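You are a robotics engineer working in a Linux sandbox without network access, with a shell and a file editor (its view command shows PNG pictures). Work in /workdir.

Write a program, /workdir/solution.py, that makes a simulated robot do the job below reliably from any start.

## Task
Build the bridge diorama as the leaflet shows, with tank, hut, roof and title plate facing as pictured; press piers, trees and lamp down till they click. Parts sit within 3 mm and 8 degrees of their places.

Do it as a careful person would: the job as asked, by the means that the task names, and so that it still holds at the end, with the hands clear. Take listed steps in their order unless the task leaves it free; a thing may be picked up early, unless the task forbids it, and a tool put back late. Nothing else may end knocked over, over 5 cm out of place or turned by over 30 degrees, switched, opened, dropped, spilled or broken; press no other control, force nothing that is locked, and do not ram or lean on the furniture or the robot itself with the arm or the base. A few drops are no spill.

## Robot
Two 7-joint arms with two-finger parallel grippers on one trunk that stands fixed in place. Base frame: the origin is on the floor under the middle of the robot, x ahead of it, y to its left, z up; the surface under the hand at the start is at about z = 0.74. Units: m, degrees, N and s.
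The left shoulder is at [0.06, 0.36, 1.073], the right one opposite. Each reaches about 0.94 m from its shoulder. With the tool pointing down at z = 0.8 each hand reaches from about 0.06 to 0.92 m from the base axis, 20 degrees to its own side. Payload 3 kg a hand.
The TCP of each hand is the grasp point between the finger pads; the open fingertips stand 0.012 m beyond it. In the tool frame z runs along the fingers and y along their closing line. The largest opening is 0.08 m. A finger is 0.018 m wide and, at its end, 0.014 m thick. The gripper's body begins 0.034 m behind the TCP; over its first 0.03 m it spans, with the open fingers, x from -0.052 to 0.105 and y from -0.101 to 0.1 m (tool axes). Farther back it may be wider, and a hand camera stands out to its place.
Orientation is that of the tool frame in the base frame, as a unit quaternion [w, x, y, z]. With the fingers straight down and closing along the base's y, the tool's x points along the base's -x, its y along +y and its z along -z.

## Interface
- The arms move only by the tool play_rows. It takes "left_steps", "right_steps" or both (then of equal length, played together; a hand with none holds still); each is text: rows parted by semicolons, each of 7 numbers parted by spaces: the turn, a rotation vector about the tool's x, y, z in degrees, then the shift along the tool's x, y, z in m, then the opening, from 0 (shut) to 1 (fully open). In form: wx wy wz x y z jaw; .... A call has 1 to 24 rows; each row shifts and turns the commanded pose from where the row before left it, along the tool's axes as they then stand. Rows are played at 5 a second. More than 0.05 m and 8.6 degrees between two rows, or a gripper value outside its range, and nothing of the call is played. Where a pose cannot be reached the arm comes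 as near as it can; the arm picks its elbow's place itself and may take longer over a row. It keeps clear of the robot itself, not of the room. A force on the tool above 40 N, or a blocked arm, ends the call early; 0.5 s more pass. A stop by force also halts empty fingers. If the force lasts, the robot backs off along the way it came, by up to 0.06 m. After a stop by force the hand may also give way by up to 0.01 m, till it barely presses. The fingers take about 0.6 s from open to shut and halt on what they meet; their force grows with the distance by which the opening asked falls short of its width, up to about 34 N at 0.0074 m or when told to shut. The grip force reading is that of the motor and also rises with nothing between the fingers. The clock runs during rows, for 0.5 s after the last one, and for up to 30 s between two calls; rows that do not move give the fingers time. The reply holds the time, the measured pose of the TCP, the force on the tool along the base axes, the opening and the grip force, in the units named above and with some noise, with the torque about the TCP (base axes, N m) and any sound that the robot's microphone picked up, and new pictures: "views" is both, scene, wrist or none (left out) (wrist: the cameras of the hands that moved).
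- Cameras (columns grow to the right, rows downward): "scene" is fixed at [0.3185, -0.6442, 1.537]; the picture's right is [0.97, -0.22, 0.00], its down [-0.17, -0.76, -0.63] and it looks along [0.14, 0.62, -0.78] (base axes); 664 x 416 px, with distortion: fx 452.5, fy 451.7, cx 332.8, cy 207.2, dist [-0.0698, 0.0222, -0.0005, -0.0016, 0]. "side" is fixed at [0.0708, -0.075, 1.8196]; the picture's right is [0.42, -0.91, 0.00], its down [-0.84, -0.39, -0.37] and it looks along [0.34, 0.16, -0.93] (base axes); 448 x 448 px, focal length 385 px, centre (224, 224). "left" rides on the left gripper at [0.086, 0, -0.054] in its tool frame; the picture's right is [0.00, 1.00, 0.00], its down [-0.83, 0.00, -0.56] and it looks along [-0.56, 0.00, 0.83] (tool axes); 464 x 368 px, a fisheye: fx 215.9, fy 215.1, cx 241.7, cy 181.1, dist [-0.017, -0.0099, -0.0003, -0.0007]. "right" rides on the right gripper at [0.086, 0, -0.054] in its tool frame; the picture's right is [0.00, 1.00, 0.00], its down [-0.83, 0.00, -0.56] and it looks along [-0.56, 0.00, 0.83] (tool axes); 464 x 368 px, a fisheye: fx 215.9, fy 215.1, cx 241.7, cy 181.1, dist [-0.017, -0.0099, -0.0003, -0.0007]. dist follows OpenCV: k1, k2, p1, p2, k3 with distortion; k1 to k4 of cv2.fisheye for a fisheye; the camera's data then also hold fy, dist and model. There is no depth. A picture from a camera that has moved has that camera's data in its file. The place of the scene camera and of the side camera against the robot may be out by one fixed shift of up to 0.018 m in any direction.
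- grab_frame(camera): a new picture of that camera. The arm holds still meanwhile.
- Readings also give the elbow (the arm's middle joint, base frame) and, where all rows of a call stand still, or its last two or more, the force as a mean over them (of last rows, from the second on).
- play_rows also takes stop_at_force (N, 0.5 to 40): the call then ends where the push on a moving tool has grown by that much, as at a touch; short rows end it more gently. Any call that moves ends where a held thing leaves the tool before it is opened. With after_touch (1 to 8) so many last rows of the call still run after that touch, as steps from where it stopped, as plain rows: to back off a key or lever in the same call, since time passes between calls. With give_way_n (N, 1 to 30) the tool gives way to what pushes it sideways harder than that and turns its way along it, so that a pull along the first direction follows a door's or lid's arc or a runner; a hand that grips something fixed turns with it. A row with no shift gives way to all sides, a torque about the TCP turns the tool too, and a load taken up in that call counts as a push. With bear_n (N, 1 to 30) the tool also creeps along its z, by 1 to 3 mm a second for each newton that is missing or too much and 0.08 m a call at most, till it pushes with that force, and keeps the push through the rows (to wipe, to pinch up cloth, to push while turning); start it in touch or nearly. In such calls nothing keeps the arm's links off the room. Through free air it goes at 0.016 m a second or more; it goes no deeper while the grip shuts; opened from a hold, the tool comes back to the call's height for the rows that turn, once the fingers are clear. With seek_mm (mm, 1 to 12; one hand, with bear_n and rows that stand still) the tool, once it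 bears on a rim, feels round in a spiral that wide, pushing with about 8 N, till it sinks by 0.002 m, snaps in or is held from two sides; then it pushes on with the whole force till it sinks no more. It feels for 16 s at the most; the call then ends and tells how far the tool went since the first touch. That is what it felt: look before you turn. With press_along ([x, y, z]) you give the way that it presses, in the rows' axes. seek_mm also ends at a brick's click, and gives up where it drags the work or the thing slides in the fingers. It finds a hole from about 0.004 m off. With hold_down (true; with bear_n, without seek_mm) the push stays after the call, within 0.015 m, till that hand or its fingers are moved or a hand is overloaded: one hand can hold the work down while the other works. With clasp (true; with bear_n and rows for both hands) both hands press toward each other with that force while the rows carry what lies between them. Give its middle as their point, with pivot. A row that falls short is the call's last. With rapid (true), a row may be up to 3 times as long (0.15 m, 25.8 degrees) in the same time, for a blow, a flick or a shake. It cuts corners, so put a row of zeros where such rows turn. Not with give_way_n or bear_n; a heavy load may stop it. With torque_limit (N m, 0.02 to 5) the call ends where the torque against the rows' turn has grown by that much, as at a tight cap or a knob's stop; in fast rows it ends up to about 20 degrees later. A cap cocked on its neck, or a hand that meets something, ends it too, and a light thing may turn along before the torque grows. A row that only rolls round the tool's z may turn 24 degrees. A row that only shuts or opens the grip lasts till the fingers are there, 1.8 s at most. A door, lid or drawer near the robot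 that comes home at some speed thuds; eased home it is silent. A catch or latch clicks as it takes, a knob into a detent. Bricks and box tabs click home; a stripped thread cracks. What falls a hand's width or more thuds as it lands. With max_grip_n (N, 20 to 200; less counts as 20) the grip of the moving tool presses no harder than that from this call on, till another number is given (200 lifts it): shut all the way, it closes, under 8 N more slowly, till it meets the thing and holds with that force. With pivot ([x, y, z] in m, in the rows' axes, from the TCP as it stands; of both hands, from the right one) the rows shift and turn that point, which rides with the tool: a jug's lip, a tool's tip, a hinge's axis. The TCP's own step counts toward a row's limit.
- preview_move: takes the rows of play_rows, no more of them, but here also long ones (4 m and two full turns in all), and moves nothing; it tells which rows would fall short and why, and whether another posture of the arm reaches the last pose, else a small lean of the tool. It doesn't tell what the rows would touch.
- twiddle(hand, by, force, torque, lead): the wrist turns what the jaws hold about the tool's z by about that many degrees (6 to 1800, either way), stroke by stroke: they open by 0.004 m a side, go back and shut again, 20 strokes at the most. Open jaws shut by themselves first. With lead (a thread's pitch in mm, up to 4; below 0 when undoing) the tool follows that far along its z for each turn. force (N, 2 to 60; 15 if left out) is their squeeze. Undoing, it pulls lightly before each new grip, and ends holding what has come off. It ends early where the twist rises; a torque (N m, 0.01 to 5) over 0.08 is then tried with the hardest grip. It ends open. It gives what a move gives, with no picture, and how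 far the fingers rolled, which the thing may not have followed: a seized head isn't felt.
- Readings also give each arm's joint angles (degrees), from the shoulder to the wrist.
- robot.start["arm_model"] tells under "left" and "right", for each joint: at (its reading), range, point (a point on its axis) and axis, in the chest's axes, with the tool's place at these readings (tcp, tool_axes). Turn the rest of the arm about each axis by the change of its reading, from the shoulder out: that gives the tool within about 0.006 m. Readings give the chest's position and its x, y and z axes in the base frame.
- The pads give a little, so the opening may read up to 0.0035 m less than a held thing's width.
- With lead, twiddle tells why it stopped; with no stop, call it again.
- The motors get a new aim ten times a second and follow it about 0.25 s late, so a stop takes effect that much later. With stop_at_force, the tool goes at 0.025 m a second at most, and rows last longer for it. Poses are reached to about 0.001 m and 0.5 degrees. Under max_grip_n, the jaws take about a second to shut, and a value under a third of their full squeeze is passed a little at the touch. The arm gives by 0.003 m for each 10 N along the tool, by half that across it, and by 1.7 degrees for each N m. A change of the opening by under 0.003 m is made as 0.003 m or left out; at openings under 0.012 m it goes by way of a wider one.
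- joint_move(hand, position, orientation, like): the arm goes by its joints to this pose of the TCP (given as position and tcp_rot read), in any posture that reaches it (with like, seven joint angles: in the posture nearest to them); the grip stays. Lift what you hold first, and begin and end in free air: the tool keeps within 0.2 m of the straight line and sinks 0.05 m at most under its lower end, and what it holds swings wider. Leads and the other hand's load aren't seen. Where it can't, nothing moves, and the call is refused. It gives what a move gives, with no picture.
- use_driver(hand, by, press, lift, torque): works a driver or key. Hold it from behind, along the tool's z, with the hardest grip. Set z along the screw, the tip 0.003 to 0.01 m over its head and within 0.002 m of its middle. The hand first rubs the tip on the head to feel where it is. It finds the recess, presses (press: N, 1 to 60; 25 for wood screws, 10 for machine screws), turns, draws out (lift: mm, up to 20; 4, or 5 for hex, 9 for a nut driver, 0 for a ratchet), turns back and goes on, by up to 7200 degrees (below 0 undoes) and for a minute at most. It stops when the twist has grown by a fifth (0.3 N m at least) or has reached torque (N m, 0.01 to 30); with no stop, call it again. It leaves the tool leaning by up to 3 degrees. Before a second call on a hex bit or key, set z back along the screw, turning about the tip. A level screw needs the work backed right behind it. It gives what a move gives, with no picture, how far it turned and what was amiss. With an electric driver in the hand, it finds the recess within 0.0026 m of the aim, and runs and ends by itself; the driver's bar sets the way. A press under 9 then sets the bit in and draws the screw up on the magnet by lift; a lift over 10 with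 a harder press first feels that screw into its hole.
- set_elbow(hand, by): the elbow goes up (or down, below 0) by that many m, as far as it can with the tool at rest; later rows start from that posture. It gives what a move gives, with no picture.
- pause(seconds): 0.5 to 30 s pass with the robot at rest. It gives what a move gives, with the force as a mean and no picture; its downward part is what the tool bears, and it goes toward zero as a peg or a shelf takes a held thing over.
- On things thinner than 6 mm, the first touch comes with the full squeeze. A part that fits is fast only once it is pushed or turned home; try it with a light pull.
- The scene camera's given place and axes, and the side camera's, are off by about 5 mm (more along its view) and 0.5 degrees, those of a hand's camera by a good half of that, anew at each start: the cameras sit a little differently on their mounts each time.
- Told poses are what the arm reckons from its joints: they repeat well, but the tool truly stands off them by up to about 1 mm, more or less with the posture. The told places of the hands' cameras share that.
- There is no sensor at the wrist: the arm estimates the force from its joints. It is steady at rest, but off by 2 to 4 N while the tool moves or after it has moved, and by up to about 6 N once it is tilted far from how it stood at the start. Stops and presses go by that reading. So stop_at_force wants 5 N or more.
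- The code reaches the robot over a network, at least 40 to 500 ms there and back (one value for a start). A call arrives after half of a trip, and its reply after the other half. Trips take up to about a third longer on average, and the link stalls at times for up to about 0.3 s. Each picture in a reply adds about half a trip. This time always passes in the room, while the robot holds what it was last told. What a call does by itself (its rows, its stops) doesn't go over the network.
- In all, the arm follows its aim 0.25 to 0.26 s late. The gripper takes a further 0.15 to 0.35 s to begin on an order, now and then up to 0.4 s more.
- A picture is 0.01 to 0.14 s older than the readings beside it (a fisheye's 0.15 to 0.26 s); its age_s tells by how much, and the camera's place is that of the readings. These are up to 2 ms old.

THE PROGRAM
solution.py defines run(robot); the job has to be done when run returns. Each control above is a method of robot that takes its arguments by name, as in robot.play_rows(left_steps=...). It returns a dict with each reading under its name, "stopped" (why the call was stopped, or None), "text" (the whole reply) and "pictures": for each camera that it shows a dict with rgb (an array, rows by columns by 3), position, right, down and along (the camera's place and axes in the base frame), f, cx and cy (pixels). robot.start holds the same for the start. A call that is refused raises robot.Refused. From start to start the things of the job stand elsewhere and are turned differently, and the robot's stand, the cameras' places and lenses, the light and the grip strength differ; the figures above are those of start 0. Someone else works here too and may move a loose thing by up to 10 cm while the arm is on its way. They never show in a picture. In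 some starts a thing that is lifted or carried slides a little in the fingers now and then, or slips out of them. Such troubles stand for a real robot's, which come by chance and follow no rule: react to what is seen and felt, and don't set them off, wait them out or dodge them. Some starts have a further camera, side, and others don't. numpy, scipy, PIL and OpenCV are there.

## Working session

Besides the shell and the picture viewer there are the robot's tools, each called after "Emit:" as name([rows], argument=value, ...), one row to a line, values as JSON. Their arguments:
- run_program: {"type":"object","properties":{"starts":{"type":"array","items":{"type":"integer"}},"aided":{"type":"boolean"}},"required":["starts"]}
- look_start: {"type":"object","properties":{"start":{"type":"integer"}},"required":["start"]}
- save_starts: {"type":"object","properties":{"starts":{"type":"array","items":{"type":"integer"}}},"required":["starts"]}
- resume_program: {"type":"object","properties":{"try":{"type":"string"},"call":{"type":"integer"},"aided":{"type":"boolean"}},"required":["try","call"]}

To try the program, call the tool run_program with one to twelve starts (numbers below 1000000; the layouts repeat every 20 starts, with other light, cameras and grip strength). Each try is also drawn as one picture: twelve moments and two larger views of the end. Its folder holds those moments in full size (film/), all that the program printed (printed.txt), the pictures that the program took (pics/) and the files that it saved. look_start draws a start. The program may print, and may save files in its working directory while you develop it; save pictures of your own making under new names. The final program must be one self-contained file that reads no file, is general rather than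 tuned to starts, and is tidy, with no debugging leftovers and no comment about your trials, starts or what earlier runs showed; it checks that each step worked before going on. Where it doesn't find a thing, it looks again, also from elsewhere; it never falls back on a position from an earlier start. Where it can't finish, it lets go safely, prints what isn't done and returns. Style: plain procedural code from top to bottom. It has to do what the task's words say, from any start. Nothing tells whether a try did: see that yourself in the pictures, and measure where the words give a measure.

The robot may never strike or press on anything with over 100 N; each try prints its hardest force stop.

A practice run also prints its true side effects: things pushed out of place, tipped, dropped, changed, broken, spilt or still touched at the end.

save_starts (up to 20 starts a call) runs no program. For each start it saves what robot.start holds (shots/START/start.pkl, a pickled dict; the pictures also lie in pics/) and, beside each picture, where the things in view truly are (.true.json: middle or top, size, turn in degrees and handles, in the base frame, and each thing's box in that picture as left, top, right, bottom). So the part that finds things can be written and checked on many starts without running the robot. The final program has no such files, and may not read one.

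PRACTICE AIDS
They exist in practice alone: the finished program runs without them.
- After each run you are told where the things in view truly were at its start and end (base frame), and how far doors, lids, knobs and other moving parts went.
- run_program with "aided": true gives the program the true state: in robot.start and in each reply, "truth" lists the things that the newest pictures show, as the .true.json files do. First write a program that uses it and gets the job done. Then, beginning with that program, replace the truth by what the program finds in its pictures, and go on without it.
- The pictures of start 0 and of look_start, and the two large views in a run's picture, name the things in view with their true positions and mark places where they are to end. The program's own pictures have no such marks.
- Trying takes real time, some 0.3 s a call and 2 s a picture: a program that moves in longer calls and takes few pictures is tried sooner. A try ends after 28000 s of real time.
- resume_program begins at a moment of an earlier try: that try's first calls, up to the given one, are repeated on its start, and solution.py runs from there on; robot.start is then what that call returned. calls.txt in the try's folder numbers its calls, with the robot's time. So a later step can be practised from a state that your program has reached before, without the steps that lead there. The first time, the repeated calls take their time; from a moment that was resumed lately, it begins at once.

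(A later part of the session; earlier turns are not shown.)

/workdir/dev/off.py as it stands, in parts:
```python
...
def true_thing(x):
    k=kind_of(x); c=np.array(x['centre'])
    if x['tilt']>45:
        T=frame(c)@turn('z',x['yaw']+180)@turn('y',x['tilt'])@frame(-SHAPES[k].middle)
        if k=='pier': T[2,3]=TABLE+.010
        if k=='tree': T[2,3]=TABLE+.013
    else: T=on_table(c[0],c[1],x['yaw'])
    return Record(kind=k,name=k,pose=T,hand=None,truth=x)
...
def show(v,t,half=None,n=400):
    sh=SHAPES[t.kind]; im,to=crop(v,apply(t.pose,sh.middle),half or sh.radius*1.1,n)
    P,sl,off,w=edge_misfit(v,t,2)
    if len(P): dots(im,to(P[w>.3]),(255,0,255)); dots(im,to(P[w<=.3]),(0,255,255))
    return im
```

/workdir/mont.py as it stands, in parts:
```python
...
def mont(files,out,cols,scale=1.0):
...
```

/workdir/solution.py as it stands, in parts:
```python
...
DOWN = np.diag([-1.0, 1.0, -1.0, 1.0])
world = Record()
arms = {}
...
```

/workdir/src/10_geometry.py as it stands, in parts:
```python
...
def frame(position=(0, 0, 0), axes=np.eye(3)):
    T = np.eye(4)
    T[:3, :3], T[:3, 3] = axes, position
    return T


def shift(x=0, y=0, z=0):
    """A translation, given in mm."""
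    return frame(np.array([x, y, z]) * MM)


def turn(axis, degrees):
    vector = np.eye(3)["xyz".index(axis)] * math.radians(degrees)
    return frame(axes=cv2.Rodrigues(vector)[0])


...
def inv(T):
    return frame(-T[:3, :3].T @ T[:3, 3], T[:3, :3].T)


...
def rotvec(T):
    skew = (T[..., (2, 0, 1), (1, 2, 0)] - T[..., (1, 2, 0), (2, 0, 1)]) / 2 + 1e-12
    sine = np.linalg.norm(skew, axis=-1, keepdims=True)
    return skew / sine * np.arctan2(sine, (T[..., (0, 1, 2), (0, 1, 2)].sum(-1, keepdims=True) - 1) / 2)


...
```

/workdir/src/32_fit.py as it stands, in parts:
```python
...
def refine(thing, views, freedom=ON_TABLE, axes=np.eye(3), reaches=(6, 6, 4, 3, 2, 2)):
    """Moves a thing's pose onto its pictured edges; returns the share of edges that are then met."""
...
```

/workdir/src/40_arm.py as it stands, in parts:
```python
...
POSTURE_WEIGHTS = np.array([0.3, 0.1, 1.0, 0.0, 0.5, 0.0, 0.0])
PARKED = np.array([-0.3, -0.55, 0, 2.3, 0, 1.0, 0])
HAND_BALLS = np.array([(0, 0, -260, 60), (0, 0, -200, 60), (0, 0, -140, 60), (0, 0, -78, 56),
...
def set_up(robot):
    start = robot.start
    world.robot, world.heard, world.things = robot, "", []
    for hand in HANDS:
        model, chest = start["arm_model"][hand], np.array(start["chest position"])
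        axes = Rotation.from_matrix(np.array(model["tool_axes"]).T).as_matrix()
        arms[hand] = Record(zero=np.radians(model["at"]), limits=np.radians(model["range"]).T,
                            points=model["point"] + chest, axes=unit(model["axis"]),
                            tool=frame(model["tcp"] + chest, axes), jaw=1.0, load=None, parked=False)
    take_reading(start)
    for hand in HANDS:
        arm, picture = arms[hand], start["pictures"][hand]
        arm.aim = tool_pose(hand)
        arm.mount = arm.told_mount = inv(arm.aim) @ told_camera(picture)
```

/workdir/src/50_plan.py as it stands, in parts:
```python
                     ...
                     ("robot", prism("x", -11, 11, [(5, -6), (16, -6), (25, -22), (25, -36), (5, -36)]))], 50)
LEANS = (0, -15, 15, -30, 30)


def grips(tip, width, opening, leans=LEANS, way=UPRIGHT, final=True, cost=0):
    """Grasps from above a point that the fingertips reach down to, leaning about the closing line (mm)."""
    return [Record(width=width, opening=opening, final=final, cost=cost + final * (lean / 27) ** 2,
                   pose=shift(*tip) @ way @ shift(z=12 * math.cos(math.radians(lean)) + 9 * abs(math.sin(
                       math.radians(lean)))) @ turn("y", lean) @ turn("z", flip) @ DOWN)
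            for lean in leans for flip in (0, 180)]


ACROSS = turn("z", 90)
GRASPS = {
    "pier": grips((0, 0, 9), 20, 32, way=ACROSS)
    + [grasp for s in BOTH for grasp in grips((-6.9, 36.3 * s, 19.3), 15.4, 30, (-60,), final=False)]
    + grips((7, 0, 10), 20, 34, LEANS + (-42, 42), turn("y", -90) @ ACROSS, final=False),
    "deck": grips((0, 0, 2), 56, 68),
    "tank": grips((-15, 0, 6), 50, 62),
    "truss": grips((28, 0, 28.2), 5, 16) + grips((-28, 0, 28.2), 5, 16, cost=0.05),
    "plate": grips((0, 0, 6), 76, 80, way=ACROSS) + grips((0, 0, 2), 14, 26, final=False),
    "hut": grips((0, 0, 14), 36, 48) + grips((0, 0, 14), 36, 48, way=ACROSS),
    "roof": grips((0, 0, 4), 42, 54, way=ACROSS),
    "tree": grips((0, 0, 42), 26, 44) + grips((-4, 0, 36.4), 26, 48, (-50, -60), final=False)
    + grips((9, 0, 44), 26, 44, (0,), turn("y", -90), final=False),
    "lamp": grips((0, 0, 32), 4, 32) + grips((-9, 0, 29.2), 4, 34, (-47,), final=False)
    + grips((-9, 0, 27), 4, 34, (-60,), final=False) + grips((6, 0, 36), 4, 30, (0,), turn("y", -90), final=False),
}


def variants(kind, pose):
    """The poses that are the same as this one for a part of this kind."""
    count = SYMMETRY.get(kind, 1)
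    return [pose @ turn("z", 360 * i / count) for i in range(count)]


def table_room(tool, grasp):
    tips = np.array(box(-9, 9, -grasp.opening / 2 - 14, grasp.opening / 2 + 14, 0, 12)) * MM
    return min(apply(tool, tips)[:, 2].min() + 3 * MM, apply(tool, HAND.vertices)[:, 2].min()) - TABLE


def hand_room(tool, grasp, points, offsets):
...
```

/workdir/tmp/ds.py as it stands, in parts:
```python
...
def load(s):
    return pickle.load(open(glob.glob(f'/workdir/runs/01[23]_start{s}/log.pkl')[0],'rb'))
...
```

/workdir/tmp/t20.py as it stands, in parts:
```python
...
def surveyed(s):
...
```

```bash
cd /workdir; python3 - <<'EOF'
p='src/50_plan.py'; s=open(p).read()
a=s.index('LEANS = '); b=s.index('def variants(')
s=s[:a]+'''LEANS = (0, -15, 15, -30, 30)
WIDE_LEANS = (0, -22, 22, -42, 42)
ACROSS = turn("z", 90)
LYING = turn("y", -90)


def grips(tips, width, opening, way=UPRIGHT, leans=LEANS, final=True, cost=0):
    """Grasps that reach down to the points (mm) with the fingertips, leaning about the closing line."""
    found = []
    for tip, lean, flip in product(tips, leans, (0, 180)):
        height = 12 * math.cos(math.radians(lean)) + 9 * abs(math.sin(math.radians(lean)))
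        found.append(Record(pose=shift(*tip) @ way @ shift(z=height) @ turn("y", lean) @ turn("z", flip) @ DOWN,
                            width=width, opening=opening, final=final, cost=cost + final * (lean / 27) ** 2))
    return found


def tilted_grips(tips, width, opening, lean):
    """Grasps in which a lying part can be stood up."""
    return grips(tips, width, opening, leans=[-lean], final=False)


def spare_grips(tips, width, opening, way=UPRIGHT, leans=WIDE_LEANS):
    """Grasps that only serve to get a part out of an awkward place."""
    return grips(tips, width, opening, way, leans, final=False, cost=1)


GRASPS = {
    "pier": grips([(0, 0, 9)], 20, 32, ACROSS) + tilted_grips([(-6.9, -36.3, 19.3), (-6.9, 36.3, 19.3)], 15, 30, 60)
    + spare_grips([(6, 0, 10)], 20, 34, LYING @ ACROSS)
    + spare_grips([(2, -36, 13), (2, 36, 13)], 26, 38, LYING @ ACROSS),
    "deck": grips([(0, 0, 2)], 56, 68) + spare_grips([(-45, 0, 2), (45, 0, 2)], 56, 68),
    "tank": grips([(-15, 0, 6)], 50, 62) + spare_grips([(-45, 0, 9), (12, 0, 9)], 50, 62)
    + spare_grips([(-15, 0, 21)], 36, 50),
    "truss": grips([(-28, 0, 28.2), (28, 0, 28.2)], 5, 16) + spare_grips([(-44, 0, 26), (0, 0, 26), (44, 0, 26)], 5, 16),
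    "plate": grips([(0, 0, 6)], 76, 80, ACROSS) + spare_grips([(-20, 0, 2), (0, 0, 2), (20, 0, 2)], 14, 26),
    "hut": grips([(0, 0, 14)], 36, 48) + grips([(0, 0, 14)], 36, 48, ACROSS)
    + spare_grips([(0, 0, 20)], 36, 48) + spare_grips([(0, 0, 20)], 36, 48, ACROSS),
    "roof": grips([(0, 0, 4)], 42, 54, ACROSS) + spare_grips([(0, 0, 9)], 42, 52, ACROSS)
    + spare_grips([(0, 0, 3)], 44, 54),
    "tree": grips([(0, 0, 42)], 26, 44) + tilted_grips([(-4, 0, 36.4)], 26, 44, 50)
    + tilted_grips([(-4, 0, 36.4)], 26, 44, 60) + spare_grips([(-7, 0, 1.5)], 3, 13, LYING @ ACROSS, [0])
    + [grasp for roll in (-15, 0, 15) for grasp in spare_grips([(3.5, 0, 44)], 26, 36, turn("z", roll) @ LYING)],
    "lamp": grips([(0, 0, 32)], 4, 32) + tilted_grips([(-9, 0, 29.2)], 4, 32, 47) + tilted_grips([(-9, 0, 27)], 4, 32, 60)
    + spare_grips([(5.5, 0, 36)], 4, 16, LYING) + spare_grips([(5, 0, 33.5)], 67, 79, LYING @ ACROSS, [0])
    + [grasp for roll in (-12, 12) for grasp in spare_grips([(2.5, 0, 13)], 14, 24, turn("z", roll) @ LYING, [0])],
}


'''+s[b:]
open(p,'w').write(s)
p='src/40_arm.py'; s=open(p).read()
s=s.replace('''                            tool=frame(model["tcp"] + chest, axes), jaw=1.0, load=None, parked=False)
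''','''                            tool=frame(model["tcp"] + chest, axes), jaw=1.0, load=None, parked=False)
        arms[hand].limits[0, 3] = STRETCHED_ELBOW
''').replace('PARKED = np','STRETCHED_ELBOW = math.radians(30)\nPARKED = np')
open(p,'w').write(s)
EOF
export OMP_NUM_THREADS=1 OPENBLAS_NUM_THREADS=1; python3 tmp/t22.py 5:hut 5:roof 6:tree 7:tree 9:lamp 12:tank 16:tree 15:roof 17:tree 19:roof | cut -c1-170; python3 - <<'EOF'
import json
for x in json.load(open('/workdir/shots/12/pics/000_scene.true.json'))['things']:
    if any(k in x['name'] for k in('carton','model','leaflet')): print(x['name'],x['centre'],x['size'],x['yaw'])
EOF
```

```text
5:hut [ 0.91 -0.14  0.76] goal [ 0.67 -0.02  0.78] picks 0 finals 31
  pick g38 v0 z[ 0.67  0.05 -0.74] x[0.74 0.06 0.67] room -25.0 -25.0 | r 0.5 0.2 0.2 arm 28
  pick g39 v0 z[ 0.67  0.05 -0.74] x[-0.74 -0.06 -0.67] room -25.0 -25.0 | r 0.6 0.2 0.2 arm 28
5:roof [ 0.66 -0.12  0.75] goal [ 0.67 -0.02  0.81] picks 6 finals 32
6:tree [ 0.57 -0.1   0.75] goal [0.43 0.04 0.78] picks 34 finals 222
7:tree [ 0.61 -0.06  0.75] goal [0.41 0.22 0.78] picks 18 finals 200
9:lamp [ 0.68 -0.19  0.75] goal [0.64 0.15 0.78] picks 3 finals 176
12:tank [ 0.79 -0.3   0.76] goal [0.5  0.14 0.78] picks 1 finals 15
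16:tree [0.55 0.05 0.75] goal [0.35 0.21 0.78] picks 0 finals 176
  pick g10 v0 z[-0.37 -0.49 -0.79] x[-0.48 -0.63  0.62] room -13.0 -13.0 | l 0.3 0.3 0.3 arm 20 | r 0.8 inf 0.4 arm 20
  pick g12 v0 z[-0.28 -0.37 -0.88] x[-0.53 -0.7   0.47] room -8.7 -8.7 | l 0.3 0.2 0.2 arm 37 | r 0.3 0.3 0.2 arm 37
  pick g13 v0 z[-0.28 -0.37 -0.88] x[ 0.53  0.7  -0.47] room -8.7 -8.7 | l 0.3 0.2 0.2 arm 37 | r 0.3 0.3 0.2 arm 37
  pick g14 v0 z[ 0.02  0.03 -1.  ] x[ 0.8 -0.6 -0. ] room -23.9 -23.9 | l 0.1 0.1 0.1 arm 39 | r 0.2 0.1 0.1 arm 39
  pick g14 v1 z[-0.38  0.33 -0.87] x[ 0.7  -0.51 -0.5 ] room 1.0 1.0 | l 0.2 0.2 0.2 arm 49 | r 0.3 0.2 0.2 arm 49
  pick g15 v0 z[ 0.02  0.03 -1.  ] x[-0.8  0.6  0. ] room -23.9 -23.9 | l 0.1 0.1 0.1 arm 39 | r 0.2 0.1 0.1 arm 39
  pick g15 v1 z[-0.38  0.33 -0.87] x[-0.7   0.51  0.5 ] room 1.0 1.0 | l 0.2 0.2 0.2 arm 49 | r 0.3 0.2 0.2 arm 49
  pick g16 v0 z[ 0.23 -0.13 -0.97] x[-0.6  -0.8  -0.03] room -10.2 -10.2 | l 0.1 0.1 0.1 arm 49 | r 0.3 0.3 0.3 arm 46
  pick g16 v1 z[-0.19  0.18 -0.97] x[-0.6  -0.8  -0.03] room -4.2 -4.2 | l 0.1 0.1 0.1 arm 60 | r 0.2 0.2 0.2 arm 60
  pick g17 v0 z[ 0.23 -0.13 -0.97] x[0.6  0.8  0.03] room -7.9 -7.9 | l 0.1 0.1 0.1 arm 49 | r 0.3 0.3 0.3 arm 46
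  pick g17 v1 z[-0.19  0.18 -0.97] x[0.6  0.8  0.03] room -4.2 -4.2 | l 0.1 0.1 0.1 arm 60 | r 0.6 0.6 0.5 arm 60
  pick g18 v0 z[ 0.44  0.18 -0.88] x[-0.47 -0.79 -0.39] room -19.8 -19.8 | l 1.1 1.6 1.4 arm 1 | r 0.5 0.6 0.5 arm -23
  pick g18 v1 z[ 0.05  0.47 -0.88] x[-0.63 -0.67 -0.39] room -8.4 -10.2 | l 0.6 0.5 0.5 arm 31 | r 0.4 0.5 0.4 arm 29
  pick g19 v0 z[ 0.44  0.18 -0.88] x[0.47 0.79 0.39] room -19.8 -19.8 | l 0.9 0.8 0.7 arm 8 | r 0.6 0.7 0.5 arm 8
  pick g19 v1 z[ 0.05  0.47 -0.88] x[0.63 0.67 0.39] room 3.4 3.4 | l 0.3 0.3 0.3 arm 31 | r 1.9 1.8 inf arm 29
  pick g20 v0 z[-0.02 -0.42 -0.91] x[-0.64 -0.69  0.33] room 3.1 2.7 | l 0.4 0.4 0.4 arm 58 | r 0.3 0.3 0.3 arm 75
  pick g20 v1 z[-0.4  -0.13 -0.91] x[-0.49 -0.81  0.33] room -12.1 -12.1 | l 0.1 0.1 0.1 arm 31 | r 0.2 0.2 0.2 arm 31
  pick g21 v0 z[-0.02 -0.42 -0.91] x[ 0.64  0.69 -0.33] room 3.1 2.7 | l 0.4 0.4 0.4 arm 58 | r 0.3 0.3 0.3 arm 75
  pick g21 v1 z[-0.4  -0.13 -0.91] x[ 0.49  0.81 -0.33] room -12.1 -12.1 | l 0.1 0.1 0.1 arm 31 | r 0.5 0.5 0.5 arm 31
  pick g23 v0 z[ 0.57  0.44 -0.69] x[0.3  0.68 0.67] room -31.3 -27.8 | l 1.1 1.0 1.0 arm -29 | r 4.8 4.8 3.7 arm -29
  pick g23 v1 z[ 0.26  0.67 -0.69] x[0.57 0.47 0.67] room -8.4 -5.4 | l 0.6 0.5 0.5 arm -7 | r 2.4 2.2 2.0 arm -7
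  pick g24 v0 z[-0.23 -0.63 -0.74] x[-0.6  -0.51  0.62] room 0.1 0.1 | l 0.6 0.5 0.5 arm 42 | r 0.5 inf 0.4 arm 42
  pick g24 v1 z[-0.54 -0.4  -0.74] x[-0.32 -0.71  0.62] room -27.3 -22.0 | l 0.3 0.2 0.2 arm -10
  pick g26 v0 z[ 0.02  0.03 -1.  ] x[-0.6  -0.8  -0.03] room -5.8 -5.8 | l 0.1 0.1 0.1 arm 55 | r 0.2 0.2 0.2 arm 55
  pick g27 v0 z[ 0.02  0.03 -1.  ] x[0.6  0.8  0.03] room 3.5 3.5 | l 0.1 0.1 0.1 arm 55 | r 0.2 0.2 0.2 arm 55
  pick g28 v0 z[ 0.25  0.32 -0.91] x[-0.55 -0.73 -0.41] room -10.7 -10.8 | l 1.0 1.1 1.0 arm 20 | r 0.2 0.1 0.1 arm 14
  pick g29 v0 z[ 0.25  0.32 -0.91] x[0.55 0.73 0.41] room -5.2 -5.2 | l 0.4 0.4 0.4 arm 20
  pick g30 v0 z[-0.21 -0.27 -0.94] x[-0.57 -0.75  0.34] room 0.4 0.4 | l 0.2 0.2 0.2 arm 58 | r 0.2 0.2 0.2 arm 58
  pick g31 v0 z[-0.21 -0.27 -0.94] x[ 0.57  0.75 -0.34] room 0.4 0.4 | l 0.2 0.2 0.2 arm 58 | r 0.2 0.2 0.2 arm 58
  pick g33 v0 z[ 0.42  0.55 -0.72] x[0.43 0.57 0.69] room -17.1 -16.0 | l 0.8 0.7 0.7 arm -16 | r 3.4 3.3 3.0 arm -16
  pick g34 v0 z[-0.39 -0.51 -0.77] x[-0.46 -0.61  0.64] room -9.0 -9.0 | l 0.4 0.3 0.3 arm 23 | r 0.8 inf 0.4 arm 23
  pick g36 v0 z[-0.19  0.18 -0.97] x[-0.6  -0.8  -0.03] room -4.6 -4.6 | l 0.1 0.1 0.1 arm 58 | r 0.2 0.2 0.2 arm 58
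  pick g37 v0 z[-0.19  0.18 -0.97] x[0.6  0.8  0.03] room -4.6 -4.6 | l 0.1 0.1 0.1 arm 58 | r 0.6 0.6 0.6 arm 58
  pick g38 v0 z[ 0.05  0.47 -0.88] x[-0.63 -0.67 -0.39] room -8.4 -9.9 | l 0.6 0.5 0.5 arm 32 | r 0.4 0.5 0.4 arm 29
  pick g39 v0 z[ 0.05  0.47 -0.88] x[0.63 0.67 0.39] room 1.8 1.8 | l 0.3 0.3 0.3 arm 32 | r 1.9 1.8 inf arm 29
  pick g40 v0 z[-0.4  -0.13 -0.91] x[-0.49 -0.81  0.33] room -13.2 -13.2 | l 0.1 0.1 0.1 arm 29 | r 0.2 0.2 0.2 arm 29
  pick g41 v0 z[-0.4  -0.13 -0.91] x[ 0.49  0.81 -0.33] room -13.2 -13.2 | l 0.1 0.1 0.1 arm 29 | r 0.5 0.5 0.5 arm 29
  pick g43 v0 z[ 0.26  0.67 -0.69] x[0.57 0.47 0.67] room -7.5 -5.4 | l 0.6 0.5 0.5 arm -7 | r 2.4 2.2 2.0 arm -7
  pick g44 v0 z[-0.54 -0.4  -0.74] x[-0.32 -0.71  0.62] room -28.9 -23.3 | l 0.3 0.2 0.2 arm -12
15:roof [ 0.63 -0.04  0.75] goal [ 0.51 -0.05  0.81] picks 14 finals 40
17:tree [0.63 0.03 0.75] goal [0.38 0.29 0.78] picks 23 finals 166
19:roof [ 0.86 -0.35  0.75] goal [ 0.7  -0.03  0.81] picks 6 finals 28
forest green model [0.788, -0.304, 0.757] [0.134, 0.05, 0.033] -116.0
model tree [0.656, -0.374, 0.753] [0.027, 0.027, 0.079] -58.0
model tree [0.537, -0.113, 0.753] [0.027, 0.027, 0.079] -44.0
model street lamp [0.581, -0.354, 0.748] [0.02, 0.02, 0.067] 119.0
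diorama leaflet [0.798, 0.034, 0.873] [0.42, 0.193, 0.265] -104.0
blue retail carton [0.906, -0.303, 0.815] [0.15, 0.058, 0.05] -92.0
```

```bash
cd /workdir; cat > tmp/t24.py <<'EOF'
__name__='x'; exec(open('/workdir/tmp/t20.py').read())
for s in range(20):
    vs=surveyed(s); TT={x['name']:x for v in vs[:8] for x in tthings(v.e)}; T=true_thing(TT['diorama leaflet']).pose; L=world.leaflet
    def err(): D=inv(T)@L.pose; return np.r_[D[:2,3]*1000,np.degrees(rotvec(D)[2])]
    e0=err(); refine(L,[v for v in vs if v.tag in('survey','base')]); print(s,e0,err())
EOF
export OMP_NUM_THREADS=1 OPENBLAS_NUM_THREADS=1; python3 tmp/t24.py; python3 - <<'EOF'
__name__='x'; exec(open('/workdir/tmp/t20.py').read())
ims=[]
for s in (5,7):
    vs=surveyed(s); refine(world.leaflet,[v for v in vs if v.tag in('survey','base')])
    for v in (vs[1],vs[5],vs[6]): ims.append(show(v,world.leaflet,.3,450))
mont(ims,'/workdir/tmp/o.png',3,1)
EOF
```

```text
0 [1.12 0.21 0.44] [1.67 2.39 0.24]
1 [ 2.63  1.36 -0.28] [ 2.25  2.82 -0.68]
2 [ 1.15  1.85 -0.53] [ 2.    3.15 -0.41]
3 [-0.3  -1.5  -0.12] [-0.96 -0.16 -0.25]
4 [ 0.7   1.42 -0.69] [ 1.78  2.59 -0.83]
5 [0.3  3.19 0.31] [0.26 4.68 0.42]
6 [ 0.96 -0.79  0.29] [-0.15 -0.59  0.33]
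7 [0.96 0.96 0.09] [2.12 2.21 0.26]
8 [ 0.28  1.95 -0.21] [ 0.16  3.74 -0.33]
9 [ 0.93  2.01 -0.05] [1.25 3.27 0.05]
10 [-0.33 -0.71  0.52] [-0.35  0.61  0.57]
11 [ 0.08  0.35 -0.22] [ 0.59  3.   -0.21]
12 [1.36 1.97 0.12] [ 2.06  2.56 -0.19]
13 [-0.05 -0.6   0.3 ] [0.15 2.86 0.27]
14 [-0.44  1.07  0.25] [0.6  2.47 0.47]
15 [1.56 2.81 0.02] [ 1.2   2.13 -0.12]
16 [0.72 0.12 0.31] [0.95 1.43 0.18]
17 [ 1.84 -0.34 -0.01] [1.46 1.14 0.07]
18 [-1.74  0.68 -0.4 ] [-0.45  2.39 -0.39]
19 [ 0.28  2.28 -0.26] [ 0.48  3.09 -0.29]
```

View /workdir/tmp/o.png

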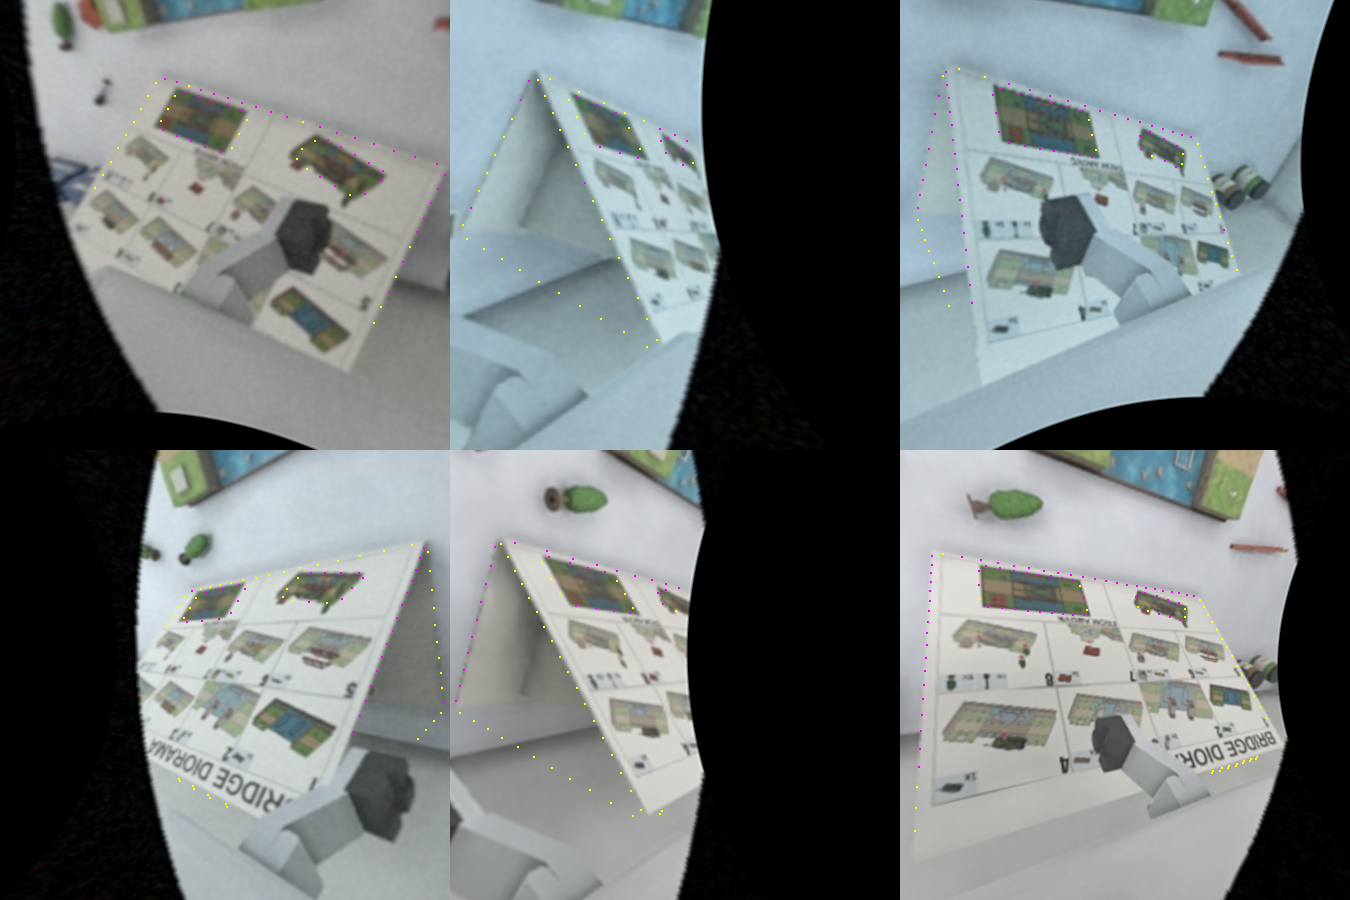

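```bash
cd /workdir && wc -l src/*.py && cat src/00_head.py src/10_geometry.py src/20_models.py
```

```text
   25 src/00_head.py
  116 src/10_geometry.py
  115 src/20_models.py
   99 src/30_camera.py
  100 src/32_fit.py
  214 src/34_find.py
  261 src/40_arm.py
  151 src/45_look.py
  188 src/50_plan.py
 1269 total
"""Builds the bridge diorama with two arms and their hand cameras."""
import math
from itertools import product
from types import SimpleNamespace as Record

import cv2
import numpy as np
from scipy import ndimage
from scipy.sparse.csgraph import dijkstra
from scipy.spatial import ConvexHull, cKDTree
from scipy.spatial.transform import Rotation

MM = 0.001
FAR = 9.0
TABLE = 0.74
HANDS = ("left", "right")
SIDE = {"left": 1, "right": -1}
DOWN = np.diag([-1.0, 1.0, -1.0, 1.0])

world = Record()
arms = {}


class Trouble(Exception):
    """A step did not go as planned."""

# ---------------------------------------------------------------- geometry

def unit(v):
    v = np.asarray(v, float)
    return v / np.linalg.norm(v, axis=-1, keepdims=True)


def frame(position=(0, 0, 0), axes=np.eye(3)):
    T = np.eye(4)
    T[:3, :3], T[:3, 3] = axes, position
    return T


def shift(x=0, y=0, z=0):
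    """A translation, given in mm."""
    return frame(np.array([x, y, z]) * MM)


def turn(axis, degrees):
    vector = np.eye(3)["xyz".index(axis)] * math.radians(degrees)
    return frame(axes=cv2.Rodrigues(vector)[0])


def twist(v):
    """The small motion with shift v[:3] and rotation vector v[3:]."""
    return frame(v[:3], cv2.Rodrigues(np.array(v[3:6], float))[0])


def inv(T):
    return frame(-T[:3, :3].T @ T[:3, 3], T[:3, :3].T)


def apply(T, points):
    return np.asarray(points) @ T[:3, :3].T + T[:3, 3]


def rotvec(T):
    skew = (T[..., (2, 0, 1), (1, 2, 0)] - T[..., (1, 2, 0), (2, 0, 1)]) / 2 + 1e-12
    sine = np.linalg.norm(skew, axis=-1, keepdims=True)
    return skew / sine * np.arctan2(sine, (T[..., (0, 1, 2), (0, 1, 2)].sum(-1, keepdims=True) - 1) / 2)


def apart(A, B):
    """Distance in mm and angle in degrees between two poses."""
    D = inv(A) @ B
    return np.linalg.norm(D[:3, 3]) / MM, math.degrees(np.linalg.norm(rotvec(D)))


def on_table(x, y, yaw=0):
    return frame((x, y, TABLE)) @ turn("z", yaw)


def box(x0, x1, y0, y1, z0, z1):
    return [(x, y, z) for x in (x0, x1) for y in (y0, y1) for z in (z0, z1)]


def prism(axis, start, end, outline):
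    """A convex outline drawn out along one axis."""
    return [np.insert(corner, "xyz".index(axis), at) for at in (start, end)
            for corner in np.array(outline, float)]


def lathe(outline, x=0, y=0, sides=16):
    """A convex outline of (radius, height) turned about an upright axis."""
    return [(x + r * math.cos(a), y + r * math.sin(a), z) for r, z in outline
            for a in np.arange(sides) * 2 * math.pi / sides]


def make_shape(solids, spacing=4):
    """Planes, edges and surface points of a union of convex (material, corners in mm)."""
    planes, first, edges, corners, skin = [], [], [], [], []
    for _, points in solids:
        points = np.array(points, float) * MM
        hull = ConvexHull(points)
        alike = np.abs(hull.equations[:, None] - hull.equations).max(2) < 1e-5
        kept, face = np.unique(alike.argmax(1), return_inverse=True)
        face, known = face + len(planes), sum(map(len, corners))
        for i, triangle in enumerate(hull.simplices):
            edges += [(*(np.delete(triangle, j) + known), face[i], face[other])
                      for j, other in enumerate(hull.neighbors[i]) if face[i] < face[other]]
            a, b, c = points[triangle]
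            n = int(np.ptp(points[triangle], axis=0).max() / (spacing * MM)) + 2
            s, t = np.tril_indices(n + 1)
            skin.append(a + np.outer(s - t, b - a) / n + np.outer(t, c - a) / n)
        first.append(len(planes))
        planes += list(hull.equations[kept])
        corners.append(points)
    skin = np.concatenate(skin)
    skin = skin[np.unique(np.round(skin / (0.7 * spacing * MM)), axis=0, return_index=True)[1]]
    planes, vertices = np.array(planes), np.concatenate(corners)
    owner = np.repeat(np.arange(len(first)), np.diff(first + [len(planes)]))
    materials = [solids[i][0].split()[0 if up > 0.9 else -1] for i, up in zip(owner, planes[:, 2])]
    return Record(normals=planes[:, :3], offsets=planes[:, 3], first=np.array(first), owner=owner,
                  edges=np.array(edges), vertices=vertices, solids=corners, skin=skin,
                  materials=np.array([MATERIALS.index(name) for name in materials]),
                  middle=(vertices.min(0) + vertices.max(0)) / 2,
                  radius=np.linalg.norm(np.ptp(vertices, axis=0)) / 2)


def outside(shape, points):
    """How far each point lies outside each solid of a shape, at least."""
    return np.maximum.reduceat(points @ shape.normals.T + shape.offsets, shape.first, axis=1)


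def cast(shape, origin, directions):
    """Range and face of the first hit of each ray on a shape; FAR and -1 for a miss."""
    slope = directions @ shape.normals.T
    slope[np.abs(slope) < 1e-9] = 1e-9
    crossing = -(shape.normals @ origin + shape.offsets) / slope
    entries = np.where(slope < 0, crossing, -FAR)
    enter = np.maximum.reduceat(entries, shape.first, axis=1)
    leave = np.minimum.reduceat(np.where(slope > 0, crossing, FAR), shape.first, axis=1)
    enter = np.where((enter < leave) & (enter > 0), enter, FAR)
    face = np.where(shape.owner == enter.argmin(1)[:, None], entries, -FAR).argmax(1)
    return enter.min(1), np.where(enter.min(1) < FAR, face, -1)

# ---------------------------------------------------------------- the kit

# Warmth, greenness and log brightness against the table; spread of hue and of brightness.
COLOURS = {
    "table": (0.0, 0.0, 0.0, 0.0, 0.25),
    "plinth": (0.115, -0.017, -1.4, 0.008, 0.3),
    "soil": (0.093, 0.017, -1.0, 0.006, 0.3),
    "water": (-0.185, 0.046, -0.6, 0.008, 0.35),
    "grass": (0.126, 0.152, -0.55, 0.012, 0.3),
    "road": (0.155, 0.022, -0.35, 0.002, 0.3),
    "stone": (0.042, 0.01, -0.45, 0.002, 0.45),
    "lug": (0.042, 0.01, -0.7, 0.002, 0.45),
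    "peg": (0.045, 0.02, -0.2, 0.012, 0.4),
    "wood": (0.198, 0.004, -0.65, 0.003, 0.35),
    "steel": (0.3, -0.112, -1.0, 0.004, 0.35),
    "olive": (0.089, 0.076, -1.05, 0.015, 0.35),
    "barrel": (0.07, 0.062, -0.65, 0.008, 0.3),
    "brass": (0.335, 0.072, -0.65, 0.006, 0.4),
    "wall": (0.067, 0.017, -0.65, 0.003, 0.55),
    "door": (-0.2, -0.021, -1.3, 0.006, 0.35),
    "glass": (-0.035, 0.003, -1.4, 0.008, 0.3),
    "tile": (0.33, -0.12, -0.8, 0.004, 0.35),
    "iron": (-0.005, 0.0, -1.35, 0.003, 0.22),
    "glow": (0.13, 0.035, -0.2, 0.006, 0.3),
    "bark": (0.128, -0.006, -1.35, 0.005, 0.35),
    "leaves": (0.077, 0.204, -1.0, 0.008, 0.35),
    "paper": (0.025, 0.01, -0.2, 0.005, 0.3),
    "ink": (0.06, 0.05, -1.1, 0.08, 0.2),
    "robot": (0.004, 0.006, -0.8, 0.003, 0.6),
}
MATERIALS = list(COLOURS)
PALETTE = np.array(list(COLOURS.values()), np.float32)
BOTH = (-1, 1)
PEGS = {"lamp": [(102, -46)], "tree": [(-108, -56), (-122, 58)]}


def fence(material, x, y, half_x, half_y, wall, z0, z1):
    """Four walls round a rectangle."""
    return ([(material, box(x + s * half_x, x + s * (half_x + wall), y - half_y - wall, y + half_y + wall, z0, z1))
             for s in BOTH] +
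            [(material, box(x - half_x - wall, x + half_x + wall, y + s * half_y, y + s * (half_y + wall), z0, z1))
             for s in BOTH])


def strut(x0, x1):
    return prism("y", -2, 2, [(x0 - 1.5, 5), (x0 + 1.5, 5), (x1 + 1.5, 31), (x1 - 1.5, 31)])


def printed(outline):
    """A picture on the leaflet's leaning face, given across it and up it."""
    return "ink", [(u, v / 2 - 96.5 - proud, v * 0.866) for u, v in outline for proud in (-1, 0.3)]


SOLIDS = {
    "leaflet": [("paper", prism("x", -210, 210, [(-96.5, 0), (56.5, 265), (60, 265), (96.5, 0)])),
                printed([(38, 10), (165, 10), (165, 78), (38, 78)]),
                printed([(-160, 30), (-67, 11), (-45, 43), (-58, 55), (-139, 71)])],
    "base": [("plinth", box(-162, 162, -88, 88, 0, 11)), ("water", box(-76, 76, -84, 84, 11, 12.3))]
    + [("grass on soil", box(76 * s, 158 * s, 28 * t, 84 * t, 11, 41.5)) for s in BOTH for t in BOTH]
    + [("road on soil", box(76 * s, 158 * s, -28, 28, 11, 41.5)) for s in BOTH]
    + fence("stone", -40, 0, 10.4, 44.4, 3.2, 12, 18) + fence("stone", 40, 0, 10.4, 44.4, 3.2, 12, 18)
    + fence("plinth", 0, -72, 38, 7.2, 3, 12, 16.3)
    + [("stone", box(106, 134, 43, 71, 41, 46.4))]
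    + [("peg", lathe([(3, 41), (3, 49), (2, 51)], x, y, 8)) for x, y in PEGS["lamp"] + PEGS["tree"]],
    "pier": [("stone", box(-10, 10, -44, 44, 0, 20))]
    + [("lug", box(-10, 10, a * s, b * s, 20, 26)) for s in BOTH for a, b in ((28.6, 31.6), (40.6, 44))],
    "deck": [("wood", box(-75, 75, -28, 28, 0, 8))] + [("wood", box(-75, 75, 25.3 * s, 28 * s, 8, 10.6)) for s in BOTH],
    "truss": [("steel", box(-75, 75, -4, 4, 0, 7)), ("steel", box(-52, 52, -2.5, 2.5, 29.2, 33.7))]
    + [("steel", strut(a * s, b * s)) for s in BOTH for a, b in ((73.5, 49), (24.5, 49), (24.5, 0))],
    "tank": [("olive", [(x, y * s, z) for s in BOTH for x, y, z in (
                 (-55, 23.6, 0), (23.7, 23.6, 0), (-66.4, 25, 13.6), (-64.3, 25, 19), (29.6, 25, 15.6),
                 (16.6, 25, 19), (37, 17.5, 13.8))]),
             ("olive", [(x, y * s, z) for s in BOTH for x, y, z in (
                 (-38, 13.6, 18), (-23, 19.4, 18), (-5.5, 18, 18), (5, 5, 18),
                 (-34, 12.6, 32.2), (-21, 16.2, 32.2), (-3.4, 15.2, 32.2), (6, 5.4, 32.2))]),
             ("barrel", box(0, 67, -1.05, 1.05, 26.7, 28.8))],
    "plate": [("brass", prism("x", -38, 38, [(7, 0), (-7, 0), (-7, 6), (-2, 18.7), (7, 18.7)]))],
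    "hut": fence("wall", 0, 0, 15, 15, 3, 0, 34)
    + [("door", box(-12, -1, -18.1, -17, 0, 26)), ("glass", box(4, 13, -18.1, -17, 14, 25))]
    + [("glass", box(17 * s, 18.1 * s, -7, 7, 14, 25)) for s in BOTH],
    "roof": [("tile", prism("x", -21, 21, [(-22.2, 7), (22.2, 7), (22.2, 10), (0, 23.2), (-22.2, 10)])),
             ("tile", box(-14.5, 14.5, -14.5, 14.5, 0, 7))],
    "tree": [("bark", lathe([(12, 0), (12, 3)])), ("bark", lathe([(6.2, 3), (6.2, 10), (3.6, 14.5)], sides=8)),
             ("bark", lathe([(3.6, 14.5), (3.6, 21)], sides=8)),
             ("leaves", lathe([(8.3, 21), (13.2, 27), (14, 35), (14, 53), (11.9, 63), (8.7, 71), (2.4, 79)], sides=12))],
    "lamp": [("iron", lathe([(10, 0), (10, 3)])), ("iron", lathe([(7, 3), (7, 15), (2.8, 19)], sides=12)),
             ("iron", lathe([(2.8, 19), (1.95, 52)], sides=8)), ("glow", lathe([(2.9, 52), (5.1, 62)], sides=12)),
             ("iron", lathe([(7.2, 62), (7.2, 62.6), (0.3, 67)], sides=12))],
    "finger": [("robot", box(-10.5, 10.5, -1, 16, -9, 13.5)), ("robot", box(-13, 13, 4, 28, -50, -6))],
}
SHAPES = {kind: make_shape(solids, {"leaflet": 10, "base": 5}.get(kind, 3)) for kind, solids in SOLIDS.items()}

# The materials that a thing is recognised by.
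LOOKS = {"base": "grass road water soil", "leaflet": "ink", "deck": "wood", "tank": "olive barrel", "roof": "tile",
         "truss": "steel", "plate": "brass", "tree": "leaves bark", "hut": "wall door glass",
         "pier": "stone lug", "lamp": "iron glow"}
FIXTURES = ("base", "leaflet")
UPRIGHT = np.eye(4)
SIDES = [turn("x", 90), turn("x", -90), turn("y", 90), turn("y", -90), turn("x", 180)]
# The ways that a thing usually rests on the table, and those that it may fall into.
USUAL_RESTS = {"pier": [UPRIGHT, turn("y", 90)], "tree": [UPRIGHT, turn("y", 88)], "lamp": [UPRIGHT, turn("y", 92.7)]}
ODD_RESTS = {"pier": [turn("x", 90), turn("x", 180)], "deck": [turn("x", 90), turn("x", 180)],
             "truss": [turn("x", 93), turn("x", 180)], "tank": SIDES[:2] + [turn("x", 180)], "hut": SIDES,
             "plate": SIDES + [turn("x", 111)], "roof": [turn("x", 149), turn("y", 90)]}
# Turns that leave a part the same, and those that leave it only nearly the same.
SYMMETRY = {"pier": 2, "deck": 2, "truss": 2, "roof": 2, "tree": 12, "lamp": 12}
LOOKALIKES = {"hut": [turn("z", 90), turn("z", 180), turn("z", 270)], "plate": [turn("z", 180)],
              "tank": [shift(-29) @ turn("z", 180)], "pier": [shift(z=20) @ turn("x", 180)]}

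# The leaflet's steps: each part with its place on the base (mm), facing as its model does.
STEPS = [("pier", -40, 0, 13.6), ("pier", 40, 0, 13.6), ("deck", 0, 0, 33.6), ("tank", 7, 0, 41.6),
         ("truss", 0, 36, 33.6), ("truss", 0, -36, 33.6), ("plate", 0, -72, 12.6), ("hut", 120, 57, 41.5),
         ("roof", 120, 57, 68.5), ("lamp", 102, -46, 41.5), ("tree", -108, -56, 41.5), ("tree", -122, 58, 41.5)]
CLICKING = ("pier", "tree", "lamp")
```

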